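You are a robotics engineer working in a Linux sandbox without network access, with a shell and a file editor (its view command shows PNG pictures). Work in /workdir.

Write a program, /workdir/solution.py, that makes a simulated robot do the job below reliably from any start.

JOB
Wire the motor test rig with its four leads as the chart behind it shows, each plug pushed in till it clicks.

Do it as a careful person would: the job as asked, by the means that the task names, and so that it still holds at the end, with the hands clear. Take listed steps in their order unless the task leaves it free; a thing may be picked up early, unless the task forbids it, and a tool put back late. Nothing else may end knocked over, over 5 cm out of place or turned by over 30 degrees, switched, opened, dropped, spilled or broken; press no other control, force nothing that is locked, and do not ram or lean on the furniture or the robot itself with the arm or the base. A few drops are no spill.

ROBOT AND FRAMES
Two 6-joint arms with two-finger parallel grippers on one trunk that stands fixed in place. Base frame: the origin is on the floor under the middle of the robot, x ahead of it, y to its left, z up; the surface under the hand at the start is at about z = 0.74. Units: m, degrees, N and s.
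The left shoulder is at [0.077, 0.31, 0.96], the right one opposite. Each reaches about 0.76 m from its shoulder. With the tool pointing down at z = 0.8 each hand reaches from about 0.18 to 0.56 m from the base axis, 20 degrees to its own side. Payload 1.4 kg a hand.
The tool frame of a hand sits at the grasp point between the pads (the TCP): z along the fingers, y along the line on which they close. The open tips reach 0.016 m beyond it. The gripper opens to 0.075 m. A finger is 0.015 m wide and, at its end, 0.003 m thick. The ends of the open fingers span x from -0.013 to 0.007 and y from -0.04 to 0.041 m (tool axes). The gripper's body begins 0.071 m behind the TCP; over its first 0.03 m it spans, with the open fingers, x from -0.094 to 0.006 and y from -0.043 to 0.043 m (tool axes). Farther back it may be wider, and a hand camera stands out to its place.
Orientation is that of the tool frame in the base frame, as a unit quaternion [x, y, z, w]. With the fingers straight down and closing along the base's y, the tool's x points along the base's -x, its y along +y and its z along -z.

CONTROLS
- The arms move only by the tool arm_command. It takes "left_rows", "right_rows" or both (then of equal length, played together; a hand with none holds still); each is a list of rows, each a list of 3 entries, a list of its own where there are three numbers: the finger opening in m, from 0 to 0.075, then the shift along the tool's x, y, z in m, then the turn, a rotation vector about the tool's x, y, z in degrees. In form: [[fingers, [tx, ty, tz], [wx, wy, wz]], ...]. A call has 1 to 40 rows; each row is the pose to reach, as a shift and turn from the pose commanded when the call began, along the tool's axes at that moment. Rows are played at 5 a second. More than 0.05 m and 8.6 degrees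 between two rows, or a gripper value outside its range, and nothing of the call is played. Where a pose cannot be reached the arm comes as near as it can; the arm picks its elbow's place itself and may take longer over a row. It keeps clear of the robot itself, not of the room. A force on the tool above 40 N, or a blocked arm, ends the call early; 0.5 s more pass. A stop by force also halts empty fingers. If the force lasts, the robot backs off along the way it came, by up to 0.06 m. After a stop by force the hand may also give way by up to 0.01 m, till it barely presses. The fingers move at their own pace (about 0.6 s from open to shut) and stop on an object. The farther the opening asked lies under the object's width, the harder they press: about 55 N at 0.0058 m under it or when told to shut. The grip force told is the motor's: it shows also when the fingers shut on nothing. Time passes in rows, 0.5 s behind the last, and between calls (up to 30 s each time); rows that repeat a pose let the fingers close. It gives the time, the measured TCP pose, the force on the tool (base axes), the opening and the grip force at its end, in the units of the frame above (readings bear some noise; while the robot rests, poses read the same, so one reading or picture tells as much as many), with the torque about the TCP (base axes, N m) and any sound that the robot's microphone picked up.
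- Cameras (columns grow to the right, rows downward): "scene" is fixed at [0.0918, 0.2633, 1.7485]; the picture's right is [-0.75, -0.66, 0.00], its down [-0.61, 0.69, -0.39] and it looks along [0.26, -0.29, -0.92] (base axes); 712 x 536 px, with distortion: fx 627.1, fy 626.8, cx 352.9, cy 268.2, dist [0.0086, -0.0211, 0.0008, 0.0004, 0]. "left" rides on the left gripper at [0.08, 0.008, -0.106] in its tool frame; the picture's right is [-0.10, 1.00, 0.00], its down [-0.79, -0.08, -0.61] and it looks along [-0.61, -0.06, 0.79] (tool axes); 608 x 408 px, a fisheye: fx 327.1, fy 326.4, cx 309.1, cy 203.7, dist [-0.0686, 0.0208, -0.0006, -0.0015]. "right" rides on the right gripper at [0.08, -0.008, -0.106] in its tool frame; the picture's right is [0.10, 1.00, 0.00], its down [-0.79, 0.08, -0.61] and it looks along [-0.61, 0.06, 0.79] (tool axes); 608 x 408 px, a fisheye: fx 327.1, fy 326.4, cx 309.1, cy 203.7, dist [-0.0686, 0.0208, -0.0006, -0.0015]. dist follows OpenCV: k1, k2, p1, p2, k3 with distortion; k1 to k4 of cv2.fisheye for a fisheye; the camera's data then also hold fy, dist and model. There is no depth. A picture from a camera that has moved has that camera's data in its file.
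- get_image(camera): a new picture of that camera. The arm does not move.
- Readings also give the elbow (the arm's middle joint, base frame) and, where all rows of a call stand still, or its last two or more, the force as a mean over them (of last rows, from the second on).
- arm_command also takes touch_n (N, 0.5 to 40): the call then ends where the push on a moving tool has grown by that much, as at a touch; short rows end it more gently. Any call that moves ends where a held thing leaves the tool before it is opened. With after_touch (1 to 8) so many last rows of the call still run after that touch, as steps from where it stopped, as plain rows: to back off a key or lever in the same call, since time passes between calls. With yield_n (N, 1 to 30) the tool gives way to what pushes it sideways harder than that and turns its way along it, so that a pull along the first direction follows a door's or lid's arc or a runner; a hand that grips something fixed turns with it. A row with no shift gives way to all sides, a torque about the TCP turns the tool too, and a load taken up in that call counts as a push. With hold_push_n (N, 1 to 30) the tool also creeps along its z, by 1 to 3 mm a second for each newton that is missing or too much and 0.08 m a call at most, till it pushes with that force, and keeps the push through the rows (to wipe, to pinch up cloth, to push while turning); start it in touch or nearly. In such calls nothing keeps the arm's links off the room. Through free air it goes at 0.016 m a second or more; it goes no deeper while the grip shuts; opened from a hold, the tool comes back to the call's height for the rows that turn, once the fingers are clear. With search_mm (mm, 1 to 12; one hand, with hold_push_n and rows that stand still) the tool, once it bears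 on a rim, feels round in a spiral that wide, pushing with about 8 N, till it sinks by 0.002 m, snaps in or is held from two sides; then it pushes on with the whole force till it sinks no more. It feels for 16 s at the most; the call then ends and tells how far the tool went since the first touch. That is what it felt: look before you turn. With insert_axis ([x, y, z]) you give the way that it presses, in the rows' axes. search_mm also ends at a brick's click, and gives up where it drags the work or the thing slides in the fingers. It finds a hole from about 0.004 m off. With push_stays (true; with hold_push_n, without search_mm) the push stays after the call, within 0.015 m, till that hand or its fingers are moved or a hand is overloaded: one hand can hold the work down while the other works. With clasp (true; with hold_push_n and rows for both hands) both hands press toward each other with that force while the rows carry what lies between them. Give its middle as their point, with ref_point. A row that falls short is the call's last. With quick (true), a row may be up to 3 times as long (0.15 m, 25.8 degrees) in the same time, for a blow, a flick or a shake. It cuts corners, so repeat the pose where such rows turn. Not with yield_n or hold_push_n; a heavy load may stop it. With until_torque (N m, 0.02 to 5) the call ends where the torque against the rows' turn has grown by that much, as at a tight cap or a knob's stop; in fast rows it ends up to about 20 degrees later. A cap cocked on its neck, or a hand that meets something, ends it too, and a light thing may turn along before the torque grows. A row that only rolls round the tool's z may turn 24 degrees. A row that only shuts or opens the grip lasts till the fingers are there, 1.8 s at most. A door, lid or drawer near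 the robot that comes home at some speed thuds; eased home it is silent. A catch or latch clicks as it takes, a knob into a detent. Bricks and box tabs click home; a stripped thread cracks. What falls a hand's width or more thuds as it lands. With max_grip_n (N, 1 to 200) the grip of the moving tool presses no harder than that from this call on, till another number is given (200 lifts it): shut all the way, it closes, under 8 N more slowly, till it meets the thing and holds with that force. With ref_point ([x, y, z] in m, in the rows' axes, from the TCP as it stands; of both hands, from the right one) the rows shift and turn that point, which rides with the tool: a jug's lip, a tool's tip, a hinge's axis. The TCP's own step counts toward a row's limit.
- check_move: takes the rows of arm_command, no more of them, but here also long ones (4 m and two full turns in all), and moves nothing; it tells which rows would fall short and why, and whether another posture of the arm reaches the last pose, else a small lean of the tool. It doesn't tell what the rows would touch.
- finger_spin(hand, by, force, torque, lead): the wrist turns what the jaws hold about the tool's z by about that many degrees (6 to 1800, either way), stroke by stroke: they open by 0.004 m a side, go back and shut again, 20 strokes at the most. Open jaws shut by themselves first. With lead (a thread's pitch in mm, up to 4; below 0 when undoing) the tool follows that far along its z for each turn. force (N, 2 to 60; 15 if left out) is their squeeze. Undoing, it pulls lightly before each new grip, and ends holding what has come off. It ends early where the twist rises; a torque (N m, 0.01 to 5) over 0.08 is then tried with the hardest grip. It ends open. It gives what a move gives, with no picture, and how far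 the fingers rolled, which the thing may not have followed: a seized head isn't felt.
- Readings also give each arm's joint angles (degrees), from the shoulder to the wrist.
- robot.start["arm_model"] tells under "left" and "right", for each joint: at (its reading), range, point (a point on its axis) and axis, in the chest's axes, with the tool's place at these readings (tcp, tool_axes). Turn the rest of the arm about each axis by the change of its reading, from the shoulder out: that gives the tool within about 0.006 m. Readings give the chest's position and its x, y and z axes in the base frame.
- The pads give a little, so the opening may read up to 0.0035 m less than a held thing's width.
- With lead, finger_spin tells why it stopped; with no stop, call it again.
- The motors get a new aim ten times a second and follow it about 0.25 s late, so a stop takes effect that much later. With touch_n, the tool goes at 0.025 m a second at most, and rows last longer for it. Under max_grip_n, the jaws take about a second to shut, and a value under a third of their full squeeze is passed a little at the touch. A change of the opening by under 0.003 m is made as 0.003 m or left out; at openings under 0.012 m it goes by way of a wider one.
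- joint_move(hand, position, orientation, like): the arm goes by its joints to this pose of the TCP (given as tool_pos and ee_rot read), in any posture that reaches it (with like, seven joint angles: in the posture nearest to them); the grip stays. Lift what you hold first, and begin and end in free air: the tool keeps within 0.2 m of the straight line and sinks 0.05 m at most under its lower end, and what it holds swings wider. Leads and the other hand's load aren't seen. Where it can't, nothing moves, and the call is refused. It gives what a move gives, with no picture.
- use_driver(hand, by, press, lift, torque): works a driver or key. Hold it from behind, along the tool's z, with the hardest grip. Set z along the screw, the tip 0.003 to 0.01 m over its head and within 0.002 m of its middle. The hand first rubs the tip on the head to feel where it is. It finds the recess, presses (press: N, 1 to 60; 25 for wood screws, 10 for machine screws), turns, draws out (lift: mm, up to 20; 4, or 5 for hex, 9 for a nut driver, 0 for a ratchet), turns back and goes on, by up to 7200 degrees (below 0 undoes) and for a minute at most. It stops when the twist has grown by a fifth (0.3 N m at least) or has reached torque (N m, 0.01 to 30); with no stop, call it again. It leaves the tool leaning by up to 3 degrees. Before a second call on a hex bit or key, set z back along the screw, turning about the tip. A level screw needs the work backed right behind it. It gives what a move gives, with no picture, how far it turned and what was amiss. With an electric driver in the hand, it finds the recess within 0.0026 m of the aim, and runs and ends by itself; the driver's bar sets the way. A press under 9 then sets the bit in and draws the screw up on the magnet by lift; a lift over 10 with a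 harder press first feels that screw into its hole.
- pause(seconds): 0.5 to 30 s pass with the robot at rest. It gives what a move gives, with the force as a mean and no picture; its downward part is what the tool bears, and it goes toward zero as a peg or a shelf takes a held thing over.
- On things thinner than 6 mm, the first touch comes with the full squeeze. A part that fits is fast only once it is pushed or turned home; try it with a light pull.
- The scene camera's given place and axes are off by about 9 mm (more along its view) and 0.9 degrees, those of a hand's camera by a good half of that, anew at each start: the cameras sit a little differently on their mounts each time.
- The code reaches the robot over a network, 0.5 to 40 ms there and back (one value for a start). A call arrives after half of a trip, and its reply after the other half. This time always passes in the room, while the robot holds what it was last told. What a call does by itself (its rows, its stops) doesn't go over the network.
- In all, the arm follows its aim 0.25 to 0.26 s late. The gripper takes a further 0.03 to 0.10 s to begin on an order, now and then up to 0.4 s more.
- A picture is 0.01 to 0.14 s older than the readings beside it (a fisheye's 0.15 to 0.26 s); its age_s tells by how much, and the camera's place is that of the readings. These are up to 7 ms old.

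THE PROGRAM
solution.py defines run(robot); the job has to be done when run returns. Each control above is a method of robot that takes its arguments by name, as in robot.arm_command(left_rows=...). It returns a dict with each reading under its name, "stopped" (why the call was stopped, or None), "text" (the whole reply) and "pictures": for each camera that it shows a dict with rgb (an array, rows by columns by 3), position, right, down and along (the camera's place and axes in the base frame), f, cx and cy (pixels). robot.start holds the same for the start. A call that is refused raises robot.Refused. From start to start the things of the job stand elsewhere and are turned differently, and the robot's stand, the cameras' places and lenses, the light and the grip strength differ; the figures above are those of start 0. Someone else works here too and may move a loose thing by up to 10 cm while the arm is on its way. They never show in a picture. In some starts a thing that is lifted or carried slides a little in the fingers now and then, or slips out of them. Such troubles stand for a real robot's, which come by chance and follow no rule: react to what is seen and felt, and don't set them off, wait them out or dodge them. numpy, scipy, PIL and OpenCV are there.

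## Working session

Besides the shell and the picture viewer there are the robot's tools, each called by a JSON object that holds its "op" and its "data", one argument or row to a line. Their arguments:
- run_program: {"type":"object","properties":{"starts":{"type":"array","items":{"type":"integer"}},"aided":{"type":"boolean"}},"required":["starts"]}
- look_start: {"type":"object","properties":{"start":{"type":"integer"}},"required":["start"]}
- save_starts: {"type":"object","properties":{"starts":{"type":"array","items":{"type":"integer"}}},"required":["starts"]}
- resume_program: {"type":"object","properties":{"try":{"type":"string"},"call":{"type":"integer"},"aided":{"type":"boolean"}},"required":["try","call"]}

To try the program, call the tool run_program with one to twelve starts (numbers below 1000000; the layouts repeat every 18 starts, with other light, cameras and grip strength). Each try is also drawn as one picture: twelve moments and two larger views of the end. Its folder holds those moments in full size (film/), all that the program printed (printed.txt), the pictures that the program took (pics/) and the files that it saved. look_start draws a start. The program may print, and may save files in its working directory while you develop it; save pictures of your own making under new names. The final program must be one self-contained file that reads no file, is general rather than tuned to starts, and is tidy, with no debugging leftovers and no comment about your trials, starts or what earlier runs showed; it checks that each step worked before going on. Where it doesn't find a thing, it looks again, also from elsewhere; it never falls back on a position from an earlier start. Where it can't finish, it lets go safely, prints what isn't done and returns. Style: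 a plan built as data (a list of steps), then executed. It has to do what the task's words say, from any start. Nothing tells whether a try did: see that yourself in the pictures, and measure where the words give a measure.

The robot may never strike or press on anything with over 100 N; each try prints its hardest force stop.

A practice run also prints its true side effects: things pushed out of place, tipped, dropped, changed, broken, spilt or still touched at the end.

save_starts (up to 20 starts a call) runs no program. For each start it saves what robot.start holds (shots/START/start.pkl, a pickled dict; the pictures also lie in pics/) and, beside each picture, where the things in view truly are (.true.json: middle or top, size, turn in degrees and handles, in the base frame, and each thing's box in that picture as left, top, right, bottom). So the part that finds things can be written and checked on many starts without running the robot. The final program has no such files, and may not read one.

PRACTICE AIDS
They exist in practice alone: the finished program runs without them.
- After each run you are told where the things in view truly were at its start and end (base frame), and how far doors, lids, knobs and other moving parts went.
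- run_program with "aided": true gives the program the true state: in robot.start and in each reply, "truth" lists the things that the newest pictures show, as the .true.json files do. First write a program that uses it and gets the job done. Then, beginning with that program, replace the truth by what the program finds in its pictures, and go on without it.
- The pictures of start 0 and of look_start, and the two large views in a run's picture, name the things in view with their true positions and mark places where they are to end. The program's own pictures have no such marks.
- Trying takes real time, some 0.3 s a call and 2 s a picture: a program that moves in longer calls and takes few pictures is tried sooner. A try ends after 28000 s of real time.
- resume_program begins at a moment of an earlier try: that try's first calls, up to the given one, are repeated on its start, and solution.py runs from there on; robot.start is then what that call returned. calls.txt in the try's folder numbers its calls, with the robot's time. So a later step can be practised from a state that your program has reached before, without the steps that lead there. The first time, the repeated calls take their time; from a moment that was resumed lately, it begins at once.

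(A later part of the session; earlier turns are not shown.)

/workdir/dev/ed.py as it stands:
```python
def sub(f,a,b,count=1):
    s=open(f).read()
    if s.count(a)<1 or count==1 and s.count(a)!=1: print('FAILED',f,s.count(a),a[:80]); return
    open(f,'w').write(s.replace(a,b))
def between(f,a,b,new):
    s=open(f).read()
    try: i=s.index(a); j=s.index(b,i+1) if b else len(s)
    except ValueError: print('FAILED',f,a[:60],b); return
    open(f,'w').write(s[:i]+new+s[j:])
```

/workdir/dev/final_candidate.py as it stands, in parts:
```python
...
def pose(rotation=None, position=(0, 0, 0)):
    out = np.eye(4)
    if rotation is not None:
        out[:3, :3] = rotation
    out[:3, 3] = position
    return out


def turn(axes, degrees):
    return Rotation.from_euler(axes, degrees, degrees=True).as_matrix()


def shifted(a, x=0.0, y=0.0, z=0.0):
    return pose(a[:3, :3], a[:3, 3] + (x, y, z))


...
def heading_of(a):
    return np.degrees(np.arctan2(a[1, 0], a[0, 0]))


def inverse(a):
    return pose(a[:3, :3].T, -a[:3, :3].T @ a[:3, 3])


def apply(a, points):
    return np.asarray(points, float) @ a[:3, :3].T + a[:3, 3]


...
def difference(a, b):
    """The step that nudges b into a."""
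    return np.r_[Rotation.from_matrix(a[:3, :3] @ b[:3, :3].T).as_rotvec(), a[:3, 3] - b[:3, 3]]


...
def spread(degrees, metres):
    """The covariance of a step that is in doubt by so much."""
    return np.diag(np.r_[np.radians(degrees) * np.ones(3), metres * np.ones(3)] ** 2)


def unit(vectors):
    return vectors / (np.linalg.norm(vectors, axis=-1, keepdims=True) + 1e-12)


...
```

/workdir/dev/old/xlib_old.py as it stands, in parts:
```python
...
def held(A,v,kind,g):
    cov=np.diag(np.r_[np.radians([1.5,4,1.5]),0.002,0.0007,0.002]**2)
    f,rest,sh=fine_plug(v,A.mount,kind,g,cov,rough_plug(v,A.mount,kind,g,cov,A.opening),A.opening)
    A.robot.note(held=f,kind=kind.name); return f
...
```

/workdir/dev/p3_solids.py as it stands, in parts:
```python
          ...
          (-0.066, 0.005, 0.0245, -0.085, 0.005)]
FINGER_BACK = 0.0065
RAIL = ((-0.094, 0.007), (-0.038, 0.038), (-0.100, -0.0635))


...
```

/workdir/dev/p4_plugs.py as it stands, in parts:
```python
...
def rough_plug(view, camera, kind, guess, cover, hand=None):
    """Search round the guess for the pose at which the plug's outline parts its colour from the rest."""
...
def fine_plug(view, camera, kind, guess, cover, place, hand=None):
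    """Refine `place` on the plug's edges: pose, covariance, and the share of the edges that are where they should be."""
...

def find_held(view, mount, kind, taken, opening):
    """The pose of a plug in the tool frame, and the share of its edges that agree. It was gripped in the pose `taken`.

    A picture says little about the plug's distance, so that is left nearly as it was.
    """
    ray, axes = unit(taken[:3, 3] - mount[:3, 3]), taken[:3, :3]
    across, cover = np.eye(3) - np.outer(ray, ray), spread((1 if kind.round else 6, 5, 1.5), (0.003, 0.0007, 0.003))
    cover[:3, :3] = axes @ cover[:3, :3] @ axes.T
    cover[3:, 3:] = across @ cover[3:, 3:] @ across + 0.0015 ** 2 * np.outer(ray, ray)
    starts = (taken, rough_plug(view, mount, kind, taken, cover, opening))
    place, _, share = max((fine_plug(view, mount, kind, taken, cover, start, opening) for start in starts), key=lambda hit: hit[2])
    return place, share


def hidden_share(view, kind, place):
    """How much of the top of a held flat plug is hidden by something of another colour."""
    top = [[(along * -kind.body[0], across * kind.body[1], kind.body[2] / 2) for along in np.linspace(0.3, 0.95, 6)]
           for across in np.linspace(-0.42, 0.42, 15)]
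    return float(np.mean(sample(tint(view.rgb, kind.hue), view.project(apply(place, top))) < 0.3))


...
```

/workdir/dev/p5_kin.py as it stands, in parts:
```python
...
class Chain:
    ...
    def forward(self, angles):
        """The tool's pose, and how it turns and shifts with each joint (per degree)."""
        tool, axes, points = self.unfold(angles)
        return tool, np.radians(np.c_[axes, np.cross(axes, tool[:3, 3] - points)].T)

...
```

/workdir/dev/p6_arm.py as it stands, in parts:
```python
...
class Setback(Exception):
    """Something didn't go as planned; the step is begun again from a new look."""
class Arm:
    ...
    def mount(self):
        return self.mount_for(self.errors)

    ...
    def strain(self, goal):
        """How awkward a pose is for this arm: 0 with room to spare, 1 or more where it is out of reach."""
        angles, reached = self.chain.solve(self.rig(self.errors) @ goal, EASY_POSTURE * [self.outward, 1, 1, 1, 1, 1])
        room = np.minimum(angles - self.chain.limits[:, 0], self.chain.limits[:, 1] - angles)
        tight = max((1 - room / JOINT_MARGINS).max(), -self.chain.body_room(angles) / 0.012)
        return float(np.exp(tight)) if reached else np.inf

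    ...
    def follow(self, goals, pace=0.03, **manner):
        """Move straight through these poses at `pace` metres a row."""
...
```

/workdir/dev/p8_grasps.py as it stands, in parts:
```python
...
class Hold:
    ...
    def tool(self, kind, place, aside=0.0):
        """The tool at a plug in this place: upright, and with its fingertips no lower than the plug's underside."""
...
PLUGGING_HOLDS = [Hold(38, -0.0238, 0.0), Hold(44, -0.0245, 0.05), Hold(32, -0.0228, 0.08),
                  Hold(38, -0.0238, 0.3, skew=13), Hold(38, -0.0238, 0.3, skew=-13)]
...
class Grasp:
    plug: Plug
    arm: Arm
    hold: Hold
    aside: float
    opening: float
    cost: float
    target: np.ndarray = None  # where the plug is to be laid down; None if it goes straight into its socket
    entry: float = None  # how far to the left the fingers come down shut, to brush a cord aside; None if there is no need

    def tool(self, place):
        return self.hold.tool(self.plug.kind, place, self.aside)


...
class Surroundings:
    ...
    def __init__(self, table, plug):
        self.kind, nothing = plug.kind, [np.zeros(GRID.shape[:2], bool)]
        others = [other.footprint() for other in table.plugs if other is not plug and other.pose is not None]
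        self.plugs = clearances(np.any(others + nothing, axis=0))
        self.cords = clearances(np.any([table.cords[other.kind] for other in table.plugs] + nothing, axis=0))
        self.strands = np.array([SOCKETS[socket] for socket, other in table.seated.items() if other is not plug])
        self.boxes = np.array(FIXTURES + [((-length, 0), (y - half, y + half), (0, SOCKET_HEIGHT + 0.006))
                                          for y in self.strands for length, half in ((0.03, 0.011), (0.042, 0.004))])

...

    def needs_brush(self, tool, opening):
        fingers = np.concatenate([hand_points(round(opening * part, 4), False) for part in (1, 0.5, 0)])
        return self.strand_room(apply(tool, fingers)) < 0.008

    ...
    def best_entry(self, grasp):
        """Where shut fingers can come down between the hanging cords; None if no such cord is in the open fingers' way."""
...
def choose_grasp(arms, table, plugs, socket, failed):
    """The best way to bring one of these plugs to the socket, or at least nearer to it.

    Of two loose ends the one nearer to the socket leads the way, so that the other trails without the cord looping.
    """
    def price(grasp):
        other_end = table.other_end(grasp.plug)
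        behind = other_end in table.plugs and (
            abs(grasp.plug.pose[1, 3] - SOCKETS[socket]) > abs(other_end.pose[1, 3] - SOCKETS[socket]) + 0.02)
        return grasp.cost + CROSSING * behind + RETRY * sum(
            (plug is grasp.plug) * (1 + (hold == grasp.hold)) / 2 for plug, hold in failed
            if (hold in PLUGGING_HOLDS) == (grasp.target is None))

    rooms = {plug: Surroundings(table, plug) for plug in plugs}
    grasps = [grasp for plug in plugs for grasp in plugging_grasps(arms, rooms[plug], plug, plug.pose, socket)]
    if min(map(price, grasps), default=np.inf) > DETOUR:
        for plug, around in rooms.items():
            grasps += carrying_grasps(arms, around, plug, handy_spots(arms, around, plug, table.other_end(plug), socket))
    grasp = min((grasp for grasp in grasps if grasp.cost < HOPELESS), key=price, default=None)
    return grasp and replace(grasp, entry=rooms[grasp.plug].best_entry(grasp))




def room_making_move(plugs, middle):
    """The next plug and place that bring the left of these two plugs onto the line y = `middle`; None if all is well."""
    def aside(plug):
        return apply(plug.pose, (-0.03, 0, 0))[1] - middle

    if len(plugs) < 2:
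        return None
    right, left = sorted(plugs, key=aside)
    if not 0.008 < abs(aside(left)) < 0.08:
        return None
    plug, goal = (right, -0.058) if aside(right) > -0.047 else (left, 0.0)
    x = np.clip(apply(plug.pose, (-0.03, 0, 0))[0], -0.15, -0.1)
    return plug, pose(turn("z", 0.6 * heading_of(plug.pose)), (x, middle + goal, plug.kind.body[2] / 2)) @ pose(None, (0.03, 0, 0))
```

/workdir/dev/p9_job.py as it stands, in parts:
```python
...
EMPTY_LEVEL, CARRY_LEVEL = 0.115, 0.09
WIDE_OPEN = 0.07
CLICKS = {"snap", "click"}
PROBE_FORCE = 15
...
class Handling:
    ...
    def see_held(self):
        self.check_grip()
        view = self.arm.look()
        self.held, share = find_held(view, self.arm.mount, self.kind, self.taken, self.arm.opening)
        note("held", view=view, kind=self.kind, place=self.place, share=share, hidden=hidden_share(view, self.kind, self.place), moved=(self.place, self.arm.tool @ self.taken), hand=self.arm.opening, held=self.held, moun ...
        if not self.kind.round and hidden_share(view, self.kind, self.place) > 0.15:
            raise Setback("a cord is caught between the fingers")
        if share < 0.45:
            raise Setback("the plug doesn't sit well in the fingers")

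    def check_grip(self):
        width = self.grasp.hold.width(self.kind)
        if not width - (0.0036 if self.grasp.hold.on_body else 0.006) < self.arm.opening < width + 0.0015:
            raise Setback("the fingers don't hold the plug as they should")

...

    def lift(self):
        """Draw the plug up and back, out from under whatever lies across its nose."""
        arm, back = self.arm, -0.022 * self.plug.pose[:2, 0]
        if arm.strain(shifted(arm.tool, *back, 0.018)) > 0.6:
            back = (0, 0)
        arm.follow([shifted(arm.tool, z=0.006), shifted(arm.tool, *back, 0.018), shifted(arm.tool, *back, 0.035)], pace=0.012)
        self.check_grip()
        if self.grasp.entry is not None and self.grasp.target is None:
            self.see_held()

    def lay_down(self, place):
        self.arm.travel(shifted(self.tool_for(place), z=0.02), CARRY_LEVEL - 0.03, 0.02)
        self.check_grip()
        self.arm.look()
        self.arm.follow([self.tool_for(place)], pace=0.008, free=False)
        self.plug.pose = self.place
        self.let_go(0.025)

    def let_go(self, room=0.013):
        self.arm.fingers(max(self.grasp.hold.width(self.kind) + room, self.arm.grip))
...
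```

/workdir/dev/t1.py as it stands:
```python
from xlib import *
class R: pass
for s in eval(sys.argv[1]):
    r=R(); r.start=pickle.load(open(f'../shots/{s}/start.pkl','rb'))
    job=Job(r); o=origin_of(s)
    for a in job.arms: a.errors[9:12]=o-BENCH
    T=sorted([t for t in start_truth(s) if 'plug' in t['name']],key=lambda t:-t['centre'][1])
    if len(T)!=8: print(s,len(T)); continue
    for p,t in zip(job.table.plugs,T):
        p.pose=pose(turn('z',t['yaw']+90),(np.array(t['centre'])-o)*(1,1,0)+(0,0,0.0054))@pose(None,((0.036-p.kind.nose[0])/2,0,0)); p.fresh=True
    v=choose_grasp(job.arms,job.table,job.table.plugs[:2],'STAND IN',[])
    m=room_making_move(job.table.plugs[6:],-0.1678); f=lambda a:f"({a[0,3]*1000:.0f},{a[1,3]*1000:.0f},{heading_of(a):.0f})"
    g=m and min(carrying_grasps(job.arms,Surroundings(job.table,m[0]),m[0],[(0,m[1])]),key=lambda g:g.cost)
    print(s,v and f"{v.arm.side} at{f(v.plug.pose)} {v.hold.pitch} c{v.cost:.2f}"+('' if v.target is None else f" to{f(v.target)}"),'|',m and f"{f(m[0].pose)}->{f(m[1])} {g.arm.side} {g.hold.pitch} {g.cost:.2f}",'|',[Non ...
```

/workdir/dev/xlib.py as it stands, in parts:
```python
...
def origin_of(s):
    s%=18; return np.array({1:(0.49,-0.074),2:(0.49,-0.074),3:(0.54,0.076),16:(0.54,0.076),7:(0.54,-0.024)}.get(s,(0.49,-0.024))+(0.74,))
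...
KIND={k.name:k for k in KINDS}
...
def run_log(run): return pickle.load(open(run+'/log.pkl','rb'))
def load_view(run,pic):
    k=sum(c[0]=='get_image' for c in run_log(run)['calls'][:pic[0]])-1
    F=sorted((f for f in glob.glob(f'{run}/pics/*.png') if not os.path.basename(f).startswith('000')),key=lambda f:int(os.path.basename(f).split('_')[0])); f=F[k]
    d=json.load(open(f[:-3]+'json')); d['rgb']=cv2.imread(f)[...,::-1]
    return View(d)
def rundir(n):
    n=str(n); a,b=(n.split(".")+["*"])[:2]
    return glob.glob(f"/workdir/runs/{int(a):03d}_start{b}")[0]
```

View /workdir/view/a.png

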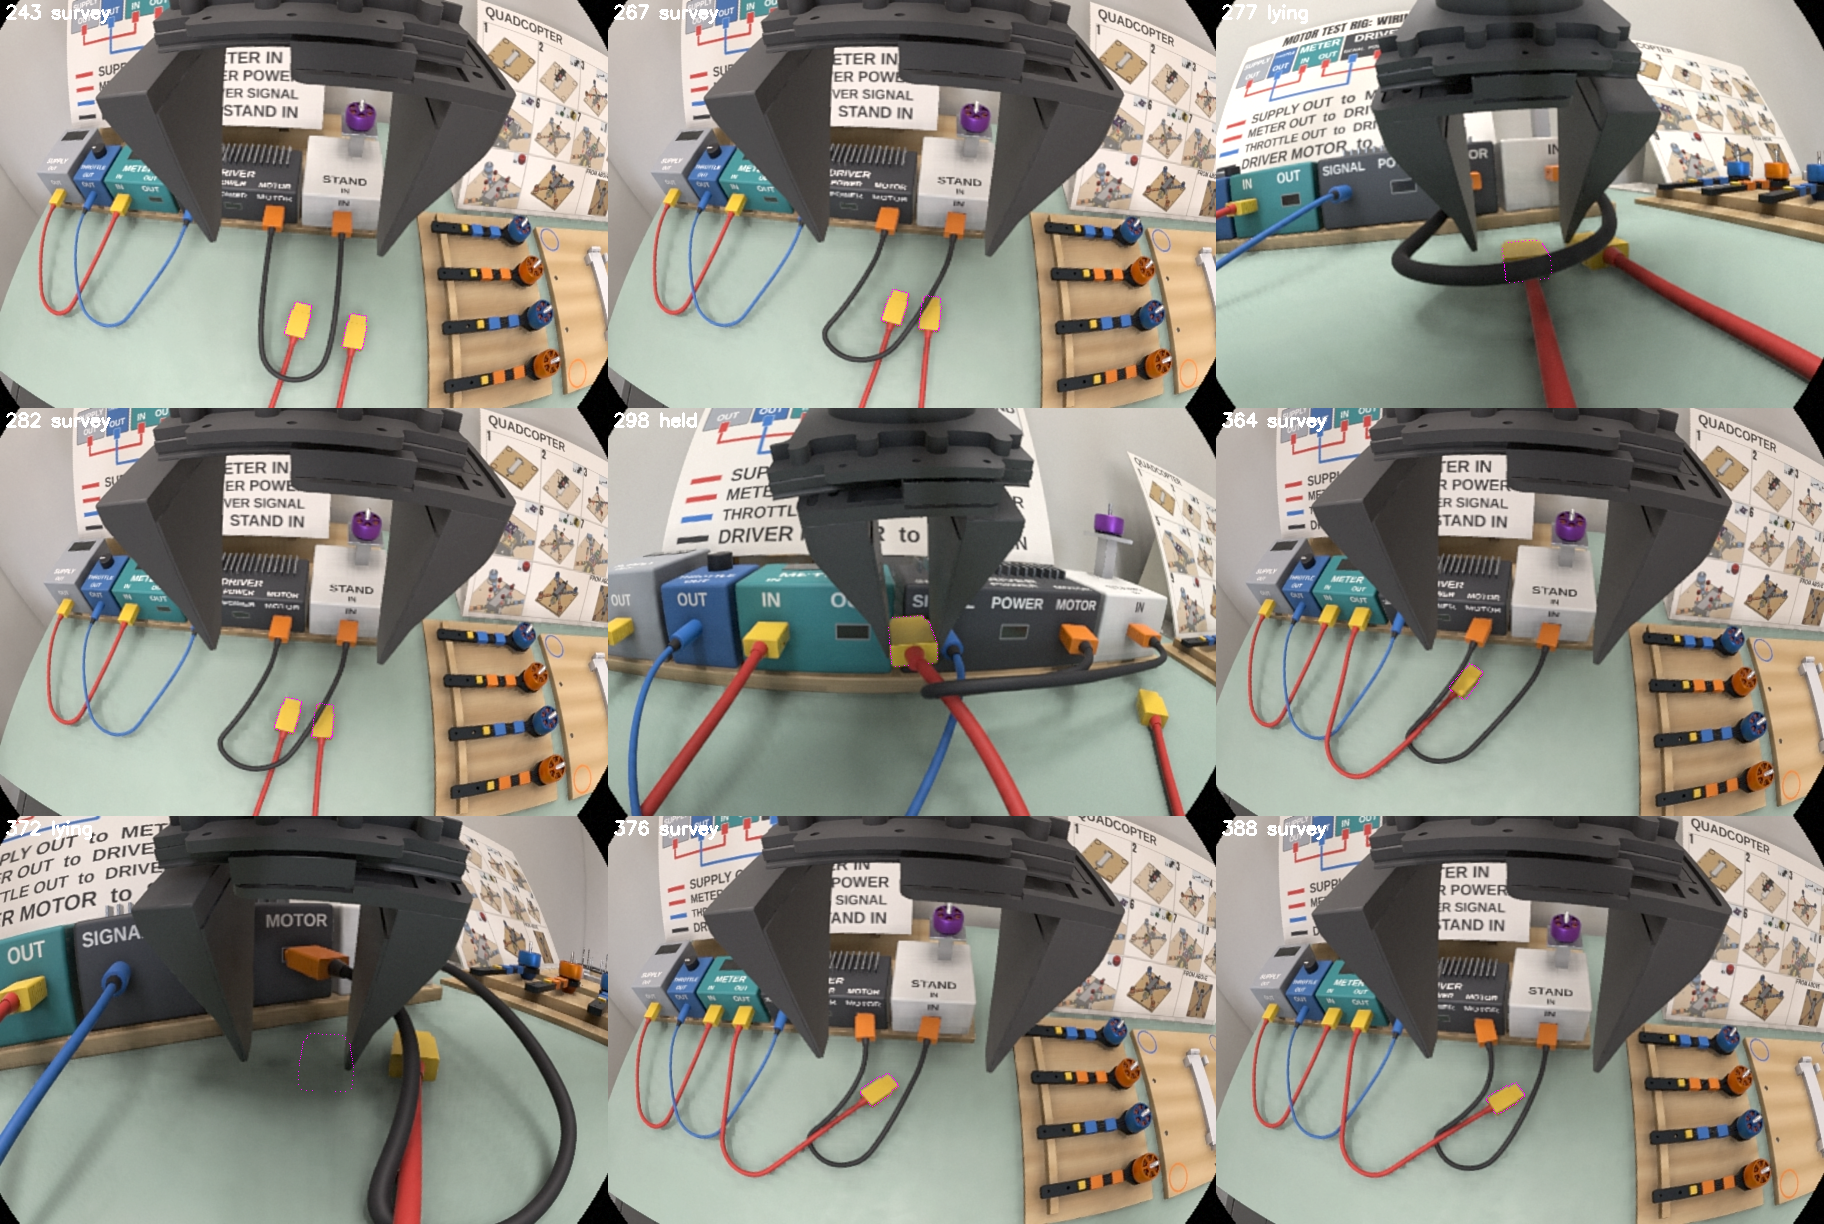

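```bash
cd /workdir/dev; mkdir -p old/v027; cp p[0-9]*.py old/v027/; cat ed.py; cat held.py; cat > e.py <<'E'
from ed import *
between('p4_plugs.py','def find_held(','def hidden_share(','''def fit_held(view, mount, kind, taken, opening):
    """A picture says little about a held plug's distance, so that is left nearly as it is in the pose `taken`."""
    ray, axes = unit(taken[:3, 3] - mount[:3, 3]), taken[:3, :3]
    across, cover = np.eye(3) - np.outer(ray, ray), spread((1 if kind.round else 6, 5, 1.5), (0.003, 0.0007, 0.003))
    cover[:3, :3] = axes @ cover[:3, :3] @ axes.T
    cover[3:, 3:] = across @ cover[3:, 3:] @ across + 0.0015 ** 2 * np.outer(ray, ray)
    starts = (taken, rough_plug(view, mount, kind, taken, cover, opening))
    place, _, share = max((fine_plug(view, mount, kind, taken, cover, start, opening) for start in starts), key=lambda hit: hit[2])
    return place, share


def find_held(view, mount, kind, taken, opening):
    """A plug that was gripped in the pose `taken` (tool frame) may have swung round between the pads since.

    Gives that pose brought up to date, the pose as it is seen, and the share of the plug's edges that agree with it.
    """
    best = (taken, *fit_held(view, mount, kind, taken, opening))
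    if best[2] > 0.8:
        return best
    swung = [pose(turn("y", angle), PINCH) @ pose(None, -PINCH) @ taken for angle in (-12, 12, -24, 24, -36, 36, -50, 50)]
    other = max(((guess, *fit_held(view, mount, kind, guess, opening)) for guess in swung), key=lambda hit: hit[2])
    return other if other[2] > best[2] + 0.1 else best


''')
sub('p3_solids.py','FINGER_BACK = 0.0065\n','FINGER_BACK = 0.0065\nPINCH = np.array([0.001, 0, 0.009])  # the middle of where the pads touch a plug\n')
E
python e.py; cat > t25.py <<'E'
# held fits again on logged pictures
from xlib import *
for spec in sys.argv[1:]:
    run=rundir(spec); D=run_log(run); taken=None
    for e in D['log']:
        if e['tag']=='held' and e['share']<0.8:
            v=load_view(run,e['pic']); kind=KIND[e['kind']]; tool=e['place']@inverse(e['held']); taken=inverse(tool)@e['moved'][1]
            t0=time.time(); g,h,s=find_held(v,e['mount'],kind,taken,e['hand'])
            P=tool@h; T=[t for t in D['calls'][e['n']-1][2].get('truth',[]) if t['name'].startswith(kind.name) and 'plug' in t['name']]
            o=origin_of(int(spec.split('.')[1])); c=apply(P,[(kind.nose[0]-0.036)/2,0,0])+o; t=min(T,key=lambda t:np.linalg.norm(c-t['centre'])) if T else None
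            print(spec,e['n'],e['kind'],f"{e['share']:.2f}->{s:.2f} swung {np.degrees(difference(g,taken)[1]):.0f} tilt old {90+np.degrees(np.arcsin(e['place'][2,0])):.0f} new {90+np.degrees(np.arcsin(P[2,0])):.0f} true {t and t['tilt']}",t and ((c-t['centre'])*1000).round(1),f'{time.time()-t0:.1f}s')
E
python t25.py 27.28 27.26 27.30 27.31 27.34 27.22 27.29 27.20 27.18 27.33 27.35
```

```text
def sub(f,a,b,count=1):
    s=open(f).read()
    if s.count(a)<1 or count==1 and s.count(a)!=1: print('FAILED',f,s.count(a),a[:80]); return
    open(f,'w').write(s.replace(a,b))
def between(f,a,b,new):
    s=open(f).read()
    try: i=s.index(a); j=s.index(b,i+1) if b else len(s)
    except ValueError: print('FAILED',f,a[:60],b); return
    open(f,'w').write(s[:i]+new+s[j:])
# zoomed pictures of held plugs: run:call ...
from xlib import *
T=[]
for a in sys.argv[1:]:
    r,n=a.split(':'); run=rundir(r); D=run_log(run)
    e=min([e for e in D['log'] if 'camera' in e and 'place' in e],key=lambda e:abs(e['n']-int(n))); v=load_view(run,e['pic']); v.pose=e['camera']; k=KIND[e['kind']]; p=e['place']; z=4
    im=cv2.resize((255*(v.rgb/230).clip(0,1)**0.7).astype(np.uint8),None,fx=z,fy=z,interpolation=cv2.INTER_CUBIC)
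    pts=plug_edges(v,v.pose,k,p,e.get('hand'))[0]
    for u in np.rint((v.project(apply(p,pts))+0.5)*z-0.5).astype(int): cv2.circle(im,tuple(u),1,(0,255,255),-1)
    c=(v.project(apply(p,[-0.012,0,0]))+0.5)*z; im=np.ascontiguousarray(cv2.getRectSubPix(im,(400,400),tuple(c))[::-1,::-1,::-1]); cv2.putText(im,a,(5,18),0,0.6,(255,255,255),2); T.append(im)
sheet(T,min(4,len(T)))
27.28 164 blue 0.70->0.70 swung 0 tilt old 90 new 90 true 90 [ 1.4  0.2 -1.5] 1.4s
27.28 273 red 0.53->0.77 swung -24 tilt old 102 new 118 true 132 [2.6 0.4 2.8] 1.4s
27.28 287 red 0.62->0.93 swung -50 tilt old 88 new 121 true 119 [-0.   0.7 -0.4] 1.4s
27.28 299 red 0.46->0.93 swung -50 tilt old 89 new 123 true 121 [-0.4 -0.2 -1.1] 1.5s
27.28 309 red 0.57->0.90 swung -36 tilt old 90 new 122 true 121 [ 0.4  0.5 -1.1] 1.4s
27.28 321 red 0.46->0.90 swung -50 tilt old 89 new 122 true 121 [-0.2 -0.3 -0.8] 1.4s
27.28 331 red 0.60->0.94 swung -36 tilt old 89 new 122 true 121 [ 0.7  0.4 -1.6] 1.4s
27.28 343 red 0.46->0.94 swung -50 tilt old 88 new 122 true 120 [ 0.2 -0.1 -1.2] 1.5s
27.28 367 red 0.52->0.98 swung -50 tilt old 91 new 132 true 130 [ 0.9  0.5 -1.7] 1.4s
27.28 377 red 0.50->0.96 swung -50 tilt old 89 new 130 true 129 [ 0.2  0.4 -1.1] 1.3s
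27.28 389 red 0.37->0.99 swung -50 tilt old 87 new 130 true 129 [-0.9  0.5 -0.5] 1.4s
27.26 192 blue 0.79->0.79 swung 0 tilt old 90 new 90 true 91 [ 1.  -0.5 -1.3] 1.5s
27.26 280 red 0.68->0.68 swung 0 tilt old 87 new 87 true 90 [2.4 0.8 0.7] 1.4s
27.26 312 red 0.79->0.79 swung 0 tilt old 91 new 91 true 90 [-0.5 -0.6 -0.6] 1.4s
27.30 192 red 0.67->0.67 swung 0 tilt old 81 new 81 true 89 [-0.8  0.1  2. ] 1.4s
27.30 219 red 0.77->0.77 swung 0 tilt old 90 new 90 true 89 [ 0.9 -0.2 -0.6] 1.4s
27.31 24 black 0.76->0.76 swung 0 tilt old 89 new 89 true 88 [ 0.7 -0.2 -1.4] 1.3s
27.31 260 red 0.63->0.63 swung 0 tilt old 88 new 88 true 91 [ 1.   1.3 -0. ] 1.3s
27.34 174 blue 0.78->0.78 swung 0 tilt old 89 new 89 true 90 [ 0.2  0.2 -0.6] 1.1s
27.34 442 red 0.79->0.79 swung 0 tilt old 89 new 89 true 91 [-5.6  5.5  3.5] 0.9s
27.34 444 red 0.79->0.79 swung 0 tilt old 89 new 89 true 91 [-8.  -1.5  3. ] 1.0s
27.22 161 blue 0.79->0.79 swung 0 tilt old 90 new 90 true 90 [ 0.9  0.5 -1.1] 1.2s
27.29 173 blue 0.71->0.71 swung 0 tilt old 90 new 90 true 90 [ 1.   0.2 -1.2] 1.2s
27.20 97 black 0.79->0.79 swung -0 tilt old 89 new 89 true 89 [-0.3 -0.2 -0.7] 1.1s
27.18 205 blue 0.77->0.89 swung 12 tilt old 88 new 87 true 89 [ 1.1  0.6 -1.1] 1.3s
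```

```bash
cd /workdir/dev; cat > e.py <<'E'
from ed import *
f='p9_job.py'
sub(f,"        self.held, share = find_held(","        self.taken, self.held, share = find_held(")
sub(f,'''            raise Setback("the plug doesn't sit well in the fingers")
''','''            raise Setback("the plug doesn't sit well in the fingers")
        if self.grasp.target is None and not 24 < np.degrees(np.arcsin(self.held[2, 0])) < 60:
            raise Setback("the plug has swung round in the fingers")
''')
between(f,"    def lift(self):","    def lay_down(",'''    def lift(self):
        """Draw the plug up and back, out from under whatever lies across its nose.

        Out of a hanging loop it goes forward and well up instead, so that the loop slides off along the cord.
        """
        arm, step = self.arm, -0.022 * self.plug.pose[:2, 0]
        if self.grasp.in_loop:
            step = (np.clip(LOOP_EXIT - self.plug.pose[0, 3], 0, 0.015), 0)
        elif arm.strain(shifted(arm.tool, *step, 0.018)) > 0.6:
            step = (0, 0)
        arm.follow([shifted(arm.tool, z=0.006), shifted(arm.tool, *step, 0.018), shifted(arm.tool, *step, 0.035)], pace=0.012)
        self.check_grip()
        if self.grasp.entry is not None and self.grasp.target is None:
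            self.see_held()
        if self.grasp.in_loop:
            ahead = np.clip(LOOP_EXIT - self.place[0, 3], 0, 0.07)
            arm.follow([shifted(arm.tool, x=ahead, z=0.03), shifted(arm.tool, x=ahead, z=0.07)], pace=0.015, rest=1)

''')
sub(f,'WIDE_OPEN = 0.07\n','LOOP_EXIT = -0.04\nWIDE_OPEN = 0.07\n')
f='p8_grasps.py'
sub(f,'''None if there is no need
''','''None if there is no need
    in_loop: bool = False  # whether the plug lies inside the loop of a finished lead
''')
sub(f,'''        self.boxes = np.array(FIXTURES''','''        self.loops = [(SOCKETS[a], SOCKETS[b]) for a, b in product(table.seated, repeat=2)
                      if SOCKETS[a] < SOCKETS[b] and table.seated[a].lead == table.seated[b].lead]
        self.boxes = np.array(FIXTURES''')
sub(f,'''    def needs_brush(''','''    def in_loop(self, place):
        return any(right < apply(place, (-0.02, 0, 0))[1] < left for right, left in self.loops)

    def needs_brush(''')
sub(f,'''    return grasp and replace(grasp, entry=rooms[grasp.plug].best_entry(grasp))



''','''    if grasp is not None:
        grasp.entry, grasp.in_loop = rooms[grasp.plug].best_entry(grasp), rooms[grasp.plug].in_loop(grasp.plug.pose)
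    return grasp

''')
between(f,"def room_making_move(",None,'''def room_making_move(plugs, middle):
    """The next plug and place that bring the left of these two plugs onto the line y = `middle`, well forward.

    None if it is there already, or far enough away.
    """
    def sleeve(plug):
        return apply(plug.pose, (-0.03, 0, 0)) - (0, middle, 0)

    if len(plugs) < 2:
        return None
    right, left = sorted(plugs, key=lambda plug: sleeve(plug)[1])
    if abs(sleeve(left)[1]) > 0.08 or abs(sleeve(left)[1]) < 0.008 and sleeve(left)[0] > -0.125:
        return None
    plug, aside = (right, -0.058) if sleeve(right)[1] > -0.047 else (left, 0.0)
    place = pose(turn("z", 0.6 * heading_of(plug.pose)), (np.clip(sleeve(plug)[0], -0.112, -0.1), middle + aside, 0))
    return plug, place @ pose(None, (0.03, 0, plug.kind.body[2] / 2))
''')
E
python e.py; grep -n "held\[2, 0\]" p9_job.py; python - <<'E'
from xlib import *
k=RED; h=PLUGGING_HOLDS[0]; P=pose(None,(0,0,0.0054)); held=inverse(h.tool(k,P))@P; print(np.degrees(np.arcsin(held[2,0])))
E
python t1.py "list(range(18))" 2>&1 | cut -c1-170 | tail -60
```

```text
52:        if self.grasp.target is None and not 24 < np.degrees(np.arcsin(self.held[2, 0])) < 60:
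38.00000000000001
0 right at(-117,167,-19) 38 c0.34 | (-85,-199,-7)->(-82,-170,-4) right 0 0.98 | [0.12, 0.0, -0.06, 0.0]
1 right at(-57,183,37) 38 c0.47 | (-90,-213,23)->(-83,-161,14) right 0 0.99 | [0.16, 0.06, -0.02, 0.0]
2 right at(-59,175,-2) 38 c0.18 | (-147,-214,-25)->(-83,-234,-15) right 0 1.05 | [0.16, 0.06, -0.02, 0.0]
3 left at(-45,142,15) 44 c0.64 | (-74,-213,-17)->(-73,-231,-10) right 25 0.94 | [0.14, 0.0, -0.3, -0.1]
4 right at(-109,174,-10) 38 c0.25 | None | [0.12, 0.0, -0.06, 0.0]
5 right at(-68,177,-9) 38 c0.37 | (-54,-188,-3)->(-70,-227,-2) right 25 1.03 | [0.12, 0.0, -0.06, 0.0]
6 right at(-74,162,22) 38 c0.16 | (-55,-194,-6)->(-70,-170,-4) right 25 1.03 | [0.12, 0.0, -0.06, 0.0]
7 right at(-113,162,18) 38 c0.09 | (-86,-194,20)->(-83,-220,12) right 0 0.96 | [0.24, 0.06, -0.2, 0.0]
8 right at(-90,115,-12) 38 c0.17 | (-129,-198,-1)->(-82,-226,-1) right 0 1.00 | [0.12, 0.0, -0.06, 0.0]
9 right at(-99,169,18) 38 c0.16 | (-118,-199,-27)->(-83,-234,-16) right 0 0.99 | [0.12, 0.0, -0.06, 0.0]
10 right at(-65,176,2) 38 c0.22 | (-85,-200,7)->(-82,-166,4) right 0 0.98 | [0.12, 0.0, -0.08, 0.0]
11 right at(-136,140,-6) 32 c0.58 | (-71,-217,-19)->(-71,-174,-11) right 25 1.06 | [0.12, 0.0, -0.06, 0.0]
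12 right at(-74,141,-5) 38 c0.18 | (-108,-171,-3)->(-82,-169,-2) right 0 0.97 | [0.12, 0.0, -0.06, 0.0]
13 right at(-94,111,-10) 38 c0.16 | (-124,-166,10)->(-82,-165,6) right 0 0.98 | [0.12, 0.0, -0.06, 0.0]
14 right at(-43,198,6) 38 c0.34 | (-92,-185,35)->(-84,-215,21) right 0 0.98 | [0.12, 0.0, -0.06, 0.0]
15 right at(-74,174,19) 38 c0.17 | (-68,-185,10)->(-70,-165,6) right 25 1.07 | [0.12, 0.0, -0.06, 0.0]
16 left at(-45,168,4) 44 c0.70 | (-135,-219,-22)->(-83,-233,-13) right 0 0.95 | [0.14, 0.0, -0.3, -0.1]
17 right at(-102,184,-18) 38 c0.59 | (-59,-195,18)->(-71,-220,11) right 25 1.05 | [0.12, 0.0, -0.06, 0.0]
```

{"op": "run_program", "data": {
  "starts": [48,44,49,52,40,39,42],
  "aided": true
}}

```text
start 48: the program ran to its end; ended at 545 s after 306 calls; force stops 1, the hardest at 40 N; side effects: none; picture: runs/028_start48/film.png
truly, at the start (base frame, m): red lead middle [0.304, -0.005, 0.743]; red lead plug middle [0.397, 0.048, 0.745], turned -75.0 degrees; red lead plug middle [0.411, -0.004, 0.745], turned -74.0 degrees; red lead middle [0.263, -0.217, 0.743]; red lead plug middle [0.369, -0.194, 0.745], turned -93.0 degrees; red lead plug middle [0.366, -0.251, 0.745], turned -93.0 degrees; blue lead middle [0.333, -0.088, 0.743]; blue lead plug middle [0.438, -0.052, 0.746], turned -81.0 degrees; blue lead plug middle [0.441, -0.109, 0.746], turned -88.0 degrees; black lead middle [0.302, 0.156, 0.743]; black lead plug middle [0.408, 0.176, 0.745], turned -95.0 degrees; black lead plug middle [0.403, 0.118, 0.745], turned -95.0 degrees; orange motor arm middle [0.3, -0.423, 0.771], turned -88.0 degrees; arm board middle [0.397, -0.425, 0.748], turned -90.0 degrees; blue motor arm middle [0.365, -0.423, 0.771], turned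 -89.0 degrees; orange motor arm middle [0.429, -0.423, 0.771], turned -91.0 degrees
truly, at the end (base frame, m): red lead middle [0.377, 0.118, 0.768]; red lead plug middle [0.477, 0.185, 0.782], turned -90.0 degrees; red lead plug middle [0.477, 0.051, 0.782], turned -90.0 degrees; red lead middle [0.375, -0.052, 0.77]; red lead plug middle [0.477, 0.001, 0.782], turned -90.0 degrees; red lead plug middle [0.477, -0.104, 0.782], turned -90.0 degrees; blue lead middle [0.38, 0.03, 0.769]; blue lead plug middle [0.479, 0.11, 0.782], turned -90.0 degrees; blue lead plug middle [0.479, -0.054, 0.782], turned -90.0 degrees; black lead middle [0.374, -0.192, 0.768]; black lead plug middle [0.477, -0.154, 0.782], turned -90.0 degrees; black lead plug middle [0.477, -0.23, 0.782], turned -90.0 degrees; orange motor arm middle [0.3, -0.423, 0.771], turned -88.0 degrees; blue motor arm middle [0.365, -0.423, 0.771], turned -89.0 degrees; orange motor arm middle [0.429, -0.423, 0.771], turned -91.0 degrees; arm board middle [0.397, -0.425, 0.748], turned -90.0 degrees
seen in:8 calls 306 t 545 cpu 41 setbacks 1 dabs 16 snaps 8

start 44: the program ran to its end; ended at 614 s after 339 calls; force stops 0; side effects: none; picture: runs/028_start44/film.png
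truly, at the start (base frame, m): red lead middle [0.272, -0.02, 0.743]; red lead plug middle [0.364, 0.035, 0.745], turned -76.0 degrees; red lead plug middle [0.381, -0.02, 0.745], turned -74.0 degrees; red lead middle [0.244, -0.191, 0.743]; red lead plug middle [0.349, -0.164, 0.745], turned -91.0 degrees; red lead plug middle [0.348, -0.222, 0.745], turned -91.0 degrees; blue lead middle [0.264, -0.101, 0.743]; blue lead plug middle [0.366, -0.077, 0.746], turned -94.0 degrees; blue lead plug middle [0.374, -0.125, 0.746], turned -88.0 degrees; black lead middle [0.291, 0.144, 0.743]; black lead plug middle [0.399, 0.15, 0.745], turned -103.0 degrees; black lead plug middle [0.387, 0.094, 0.745], turned -102.0 degrees; orange motor arm middle [0.3, -0.423, 0.771], turned -88.0 degrees; arm board middle [0.397, -0.425, 0.748], turned -90.0 degrees; blue motor arm middle [0.365, -0.423, 0.771], turned -89.0 degrees; orange motor arm middle [0.429, -0.423, 0.771], turned -91.0 degrees
truly, at the end (base frame, m): red lead middle [0.377, 0.118, 0.769]; red lead plug middle [0.477, 0.185, 0.782], turned -90.0 degrees; red lead plug middle [0.477, 0.051, 0.782], turned -90.0 degrees; red lead middle [0.375, -0.052, 0.772]; red lead plug middle [0.477, 0.001, 0.782], turned -90.0 degrees; red lead plug middle [0.477, -0.104, 0.782], turned -90.0 degrees; blue lead middle [0.38, 0.03, 0.768]; blue lead plug middle [0.479, 0.11, 0.782], turned -90.0 degrees; blue lead plug middle [0.479, -0.054, 0.782], turned -90.0 degrees; black lead middle [0.374, -0.192, 0.77]; black lead plug middle [0.477, -0.154, 0.782], turned -90.0 degrees; black lead plug middle [0.477, -0.23, 0.782], turned -89.0 degrees; orange motor arm middle [0.3, -0.423, 0.771], turned -88.0 degrees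; blue motor arm middle [0.365, -0.423, 0.771], turned -89.0 degrees; orange motor arm middle [0.429, -0.423, 0.771], turned -91.0 degrees; arm board middle [0.397, -0.425, 0.748], turned -90.0 degrees
seen in:8 calls 339 t 614 cpu 46 setbacks 0 dabs 30 snaps 8

start 49: the program ran to its end; ended at 537 s after 299 calls; force stops 0; side effects: none; picture: runs/028_start49/film.png
truly, at the start (base frame, m): red lead middle [0.324, 0.015, 0.745]; red lead plug middle [0.427, 0.044, 0.745], turned -90.0 degrees; red lead plug middle [0.429, -0.013, 0.746], turned -90.0 degrees; red lead middle [0.256, -0.24, 0.743]; red lead plug middle [0.353, -0.192, 0.745], turned -80.0 degrees; red lead plug middle [0.364, -0.249, 0.745], turned -80.0 degrees; blue lead middle [0.303, -0.042, 0.743]; blue lead plug middle [0.411, -0.068, 0.746], turned -118.0 degrees; blue lead plug middle [0.383, -0.119, 0.746], turned -119.0 degrees; black lead middle [0.285, 0.135, 0.743]; black lead plug middle [0.392, 0.146, 0.745], turned -100.0 degrees; black lead plug middle [0.383, 0.089, 0.745], turned -100.0 degrees; arm board middle [0.397, -0.425, 0.748], turned -90.0 degrees; orange motor arm middle [0.3, -0.423, 0.771], turned -88.0 degrees; blue motor arm middle [0.365, -0.423, 0.771], turned -89.0 degrees; orange motor arm middle [0.429, -0.423, 0.771], turned -91.0 degrees
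truly, at the end (base frame, m): red lead middle [0.377, 0.118, 0.77]; red lead plug middle [0.477, 0.185, 0.782], turned -89.0 degrees; red lead plug middle [0.477, 0.051, 0.782], turned -91.0 degrees; red lead middle [0.375, -0.052, 0.772]; red lead plug middle [0.477, 0.001, 0.782], turned -90.0 degrees; red lead plug middle [0.477, -0.104, 0.782], turned -90.0 degrees; blue lead middle [0.379, 0.03, 0.771]; blue lead plug middle [0.479, 0.11, 0.782], turned -90.0 degrees; blue lead plug middle [0.479, -0.054, 0.782], turned -91.0 degrees; black lead middle [0.374, -0.192, 0.768]; black lead plug middle [0.477, -0.154, 0.782], turned -90.0 degrees; black lead plug middle [0.477, -0.23, 0.781], turned -90.0 degrees; orange motor arm middle [0.3, -0.423, 0.771], turned -88.0 degrees; blue motor arm middle [0.365, -0.423, 0.771], turned -89.0 degrees; orange motor arm middle [0.429, -0.423, 0.771], turned -91.0 degrees; arm board middle [0.397, -0.425, 0.748], turned -90.0 degrees
seen in:8 calls 299 t 537 cpu 39 setbacks 0 dabs 20 snaps 8

start 52: the program ran to its end; ended at 663 s after 364 calls; force stops 1, the hardest at 40 N; side effects: none; picture: runs/028_start52/film.png
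truly, at the start (base frame, m): red lead middle [0.352, 0.115, 0.743]; red lead plug middle [0.457, 0.144, 0.745], turned -91.0 degrees; red lead plug middle [0.456, 0.086, 0.745], turned -90.0 degrees; red lead middle [0.307, -0.072, 0.745]; red lead plug middle [0.415, -0.081, 0.746], turned -110.0 degrees; red lead plug middle [0.393, -0.138, 0.745], turned -112.0 degrees; blue lead middle [0.337, -0.043, 0.743]; blue lead plug middle [0.421, 0.03, 0.746], turned -64.0 degrees; blue lead plug middle [0.446, -0.022, 0.746], turned -64.0 degrees; black lead middle [0.376, 0.265, 0.743]; black lead plug middle [0.479, 0.301, 0.745], turned -87.0 degrees; black lead plug middle [0.482, 0.243, 0.745], turned -86.0 degrees; orange motor arm middle [0.35, -0.323, 0.771], turned -88.0 degrees; arm board middle [0.447, -0.325, 0.748], turned -90.0 degrees; blue motor arm middle [0.415, -0.323, 0.771], turned -89.0 degrees; orange motor arm middle [0.479, -0.323, 0.771], turned -91.0 degrees
truly, at the end (base frame, m): red lead middle [0.427, 0.218, 0.768]; red lead plug middle [0.527, 0.285, 0.782], turned -90.0 degrees; red lead plug middle [0.527, 0.151, 0.782], turned -90.0 degrees; red lead middle [0.425, 0.048, 0.771]; red lead plug middle [0.527, 0.101, 0.782], turned -90.0 degrees; red lead plug middle [0.527, -0.004, 0.782], turned -90.0 degrees; blue lead middle [0.429, 0.13, 0.77]; blue lead plug middle [0.529, 0.21, 0.782], turned -90.0 degrees; blue lead plug middle [0.529, 0.046, 0.782], turned -90.0 degrees; black lead middle [0.424, -0.091, 0.771]; black lead plug middle [0.527, -0.054, 0.782], turned -90.0 degrees; black lead plug middle [0.527, -0.13, 0.782], turned -91.0 degrees; orange motor arm middle [0.35, -0.323, 0.771], turned -88.0 degrees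; blue motor arm middle [0.415, -0.323, 0.771], turned -89.0 degrees; orange motor arm middle [0.479, -0.323, 0.771], turned -91.0 degrees; arm board middle [0.447, -0.325, 0.748], turned -90.0 degrees
seen in:8 calls 364 t 663 cpu 54 setbacks 2 dabs 21 snaps 8

start 40: the program ran to its end; ended at 518 s after 280 calls; force stops 0; side effects: none; picture: runs/028_start40/film.png
truly, at the start (base frame, m): red lead middle [0.269, 0.047, 0.743]; red lead plug middle [0.376, 0.066, 0.745], turned -95.0 degrees; red lead plug middle [0.37, 0.008, 0.745], turned -95.0 degrees; red lead middle [0.283, -0.194, 0.745]; red lead plug middle [0.388, -0.194, 0.746], turned -105.0 degrees; red lead plug middle [0.383, -0.228, 0.745], turned -94.0 degrees; blue lead middle [0.308, -0.118, 0.743]; blue lead plug middle [0.398, -0.051, 0.746], turned -66.0 degrees; blue lead plug middle [0.417, -0.105, 0.746], turned -70.0 degrees; black lead middle [0.271, 0.2, 0.743]; black lead plug middle [0.379, 0.209, 0.745], turned -100.0 degrees; black lead plug middle [0.368, 0.152, 0.745], turned -100.0 degrees; arm board middle [0.397, -0.425, 0.748], turned -90.0 degrees; orange motor arm middle [0.3, -0.423, 0.771], turned -88.0 degrees; blue motor arm middle [0.365, -0.423, 0.771], turned -89.0 degrees; orange motor arm middle [0.429, -0.423, 0.771], turned -91.0 degrees
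truly, at the end (base frame, m): red lead middle [0.377, 0.118, 0.768]; red lead plug middle [0.477, 0.185, 0.782], turned -90.0 degrees; red lead plug middle [0.477, 0.051, 0.782], turned -90.0 degrees; red lead middle [0.375, -0.052, 0.769]; red lead plug middle [0.477, 0.001, 0.782], turned -90.0 degrees; red lead plug middle [0.477, -0.104, 0.782], turned -90.0 degrees; blue lead middle [0.38, 0.03, 0.769]; blue lead plug middle [0.479, 0.11, 0.782], turned -90.0 degrees; blue lead plug middle [0.479, -0.054, 0.782], turned -90.0 degrees; black lead middle [0.374, -0.192, 0.771]; black lead plug middle [0.477, -0.154, 0.782], turned -90.0 degrees; black lead plug middle [0.477, -0.23, 0.782], turned -90.0 degrees; orange motor arm middle [0.3, -0.423, 0.771], turned -88.0 degrees; blue motor arm middle [0.365, -0.423, 0.771], turned -89.0 degrees; orange motor arm middle [0.429, -0.423, 0.771], turned -91.0 degrees; arm board middle [0.397, -0.425, 0.748], turned -90.0 degrees
seen in:8 calls 280 t 518 cpu 36 setbacks 0 dabs 20 snaps 8

start 39: the program ran to its end; ended at 588 s after 323 calls; force stops 0; side effects: none; picture: runs/028_start39/film.png
truly, at the start (base frame, m): red lead middle [0.359, 0.077, 0.746]; red lead plug middle [0.432, 0.157, 0.745], turned -59.0 degrees; red lead plug middle [0.463, 0.108, 0.746], turned -58.0 degrees; red lead middle [0.363, -0.074, 0.743]; red lead plug middle [0.471, -0.078, 0.745], turned -107.0 degrees; red lead plug middle [0.454, -0.133, 0.745], turned -107.0 degrees; blue lead middle [0.361, 0.041, 0.743]; blue lead plug middle [0.473, 0.052, 0.746], turned -97.0 degrees; blue lead plug middle [0.46, -0.003, 0.746], turned -98.0 degrees; black lead middle [0.374, 0.216, 0.743]; black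 lead plug middle [0.467, 0.271, 0.745], turned -75.0 degrees; black lead plug middle [0.482, 0.215, 0.745], turned -75.0 degrees; orange motor arm middle [0.35, -0.323, 0.771], turned -88.0 degrees; blue motor arm middle [0.415, -0.323, 0.771], turned -89.0 degrees; orange motor arm middle [0.479, -0.323, 0.771], turned -91.0 degrees; arm board middle [0.447, -0.325, 0.748], turned -90.0 degrees
truly, at the end (base frame, m): red lead middle [0.427, 0.218, 0.768]; red lead plug middle [0.527, 0.285, 0.782], turned -90.0 degrees; red lead plug middle [0.527, 0.151, 0.782], turned -90.0 degrees; red lead middle [0.425, 0.048, 0.771]; red lead plug middle [0.527, 0.101, 0.782], turned -90.0 degrees; red lead plug middle [0.527, -0.004, 0.782], turned -90.0 degrees; blue lead middle [0.429, 0.13, 0.769]; blue lead plug middle [0.529, 0.21, 0.782], turned -90.0 degrees; blue lead plug middle [0.529, 0.046, 0.782], turned -90.0 degrees; black lead middle [0.424, -0.092, 0.769]; black lead plug middle [0.527, -0.054, 0.782], turned -90.0 degrees; black lead plug middle [0.527, -0.13, 0.782], turned -90.0 degrees; orange motor arm middle [0.35, -0.323, 0.771], turned -88.0 degrees; blue motor arm middle [0.415, -0.323, 0.771], turned -89.0 degrees; orange motor arm middle [0.479, -0.323, 0.771], turned -91.0 degrees; arm board middle [0.447, -0.325, 0.748], turned -90.0 degrees
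seen in:8 calls 323 t 588 cpu 43 setbacks 0 dabs 15 snaps 8

start 42: the program ran to its end; ended at 512 s after 280 calls; force stops 0; side effects: none; picture: runs/028_start42/film.png
truly, at the start (base frame, m): red lead middle [0.317, 0.033, 0.743]; red lead plug middle [0.421, 0.064, 0.745], turned -89.0 degrees; red lead plug middle [0.422, 0.006, 0.745], turned -89.0 degrees; red lead middle [0.315, -0.234, 0.743]; red lead plug middle [0.422, -0.217, 0.745], turned -96.0 degrees; red lead plug middle [0.416, -0.275, 0.745], turned -96.0 degrees; blue lead middle [0.292, -0.096, 0.743]; blue lead plug middle [0.402, -0.08, 0.746], turned -97.0 degrees; blue lead plug middle [0.395, -0.138, 0.746], turned -97.0 degrees; black lead middle [0.296, 0.121, 0.743]; black lead plug middle [0.383, 0.187, 0.745], turned -69.0 degrees; black lead plug middle [0.404, 0.133, 0.745], turned -68.0 degrees; orange motor arm middle [0.3, -0.423, 0.771], turned -88.0 degrees; arm board middle [0.397, -0.425, 0.748], turned -90.0 degrees; blue motor arm middle [0.365, -0.423, 0.771], turned -89.0 degrees; orange motor arm middle [0.429, -0.423, 0.771], turned -91.0 degrees
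truly, at the end (base frame, m): red lead middle [0.377, 0.118, 0.768]; red lead plug middle [0.477, 0.185, 0.782], turned -90.0 degrees; red lead plug middle [0.477, 0.051, 0.782], turned -90.0 degrees; red lead middle [0.375, -0.052, 0.771]; red lead plug middle [0.477, 0.001, 0.782], turned -90.0 degrees; red lead plug middle [0.477, -0.104, 0.782], turned -90.0 degrees; blue lead middle [0.379, 0.03, 0.769]; blue lead plug middle [0.479, 0.11, 0.782], turned -90.0 degrees; blue lead plug middle [0.479, -0.054, 0.782], turned -91.0 degrees; black lead middle [0.374, -0.192, 0.77]; black lead plug middle [0.477, -0.154, 0.782], turned -90.0 degrees; black lead plug middle [0.477, -0.23, 0.782], turned -90.0 degrees; orange motor arm middle [0.3, -0.423, 0.771], turned -88.0 degrees; blue motor arm middle [0.365, -0.423, 0.771], turned -89.0 degrees; orange motor arm middle [0.429, -0.423, 0.771], turned -91.0 degrees; arm board middle [0.397, -0.425, 0.748], turned -90.0 degrees
seen in:8 calls 280 t 512 cpu 36 setbacks 0 dabs 15 snaps 8
```

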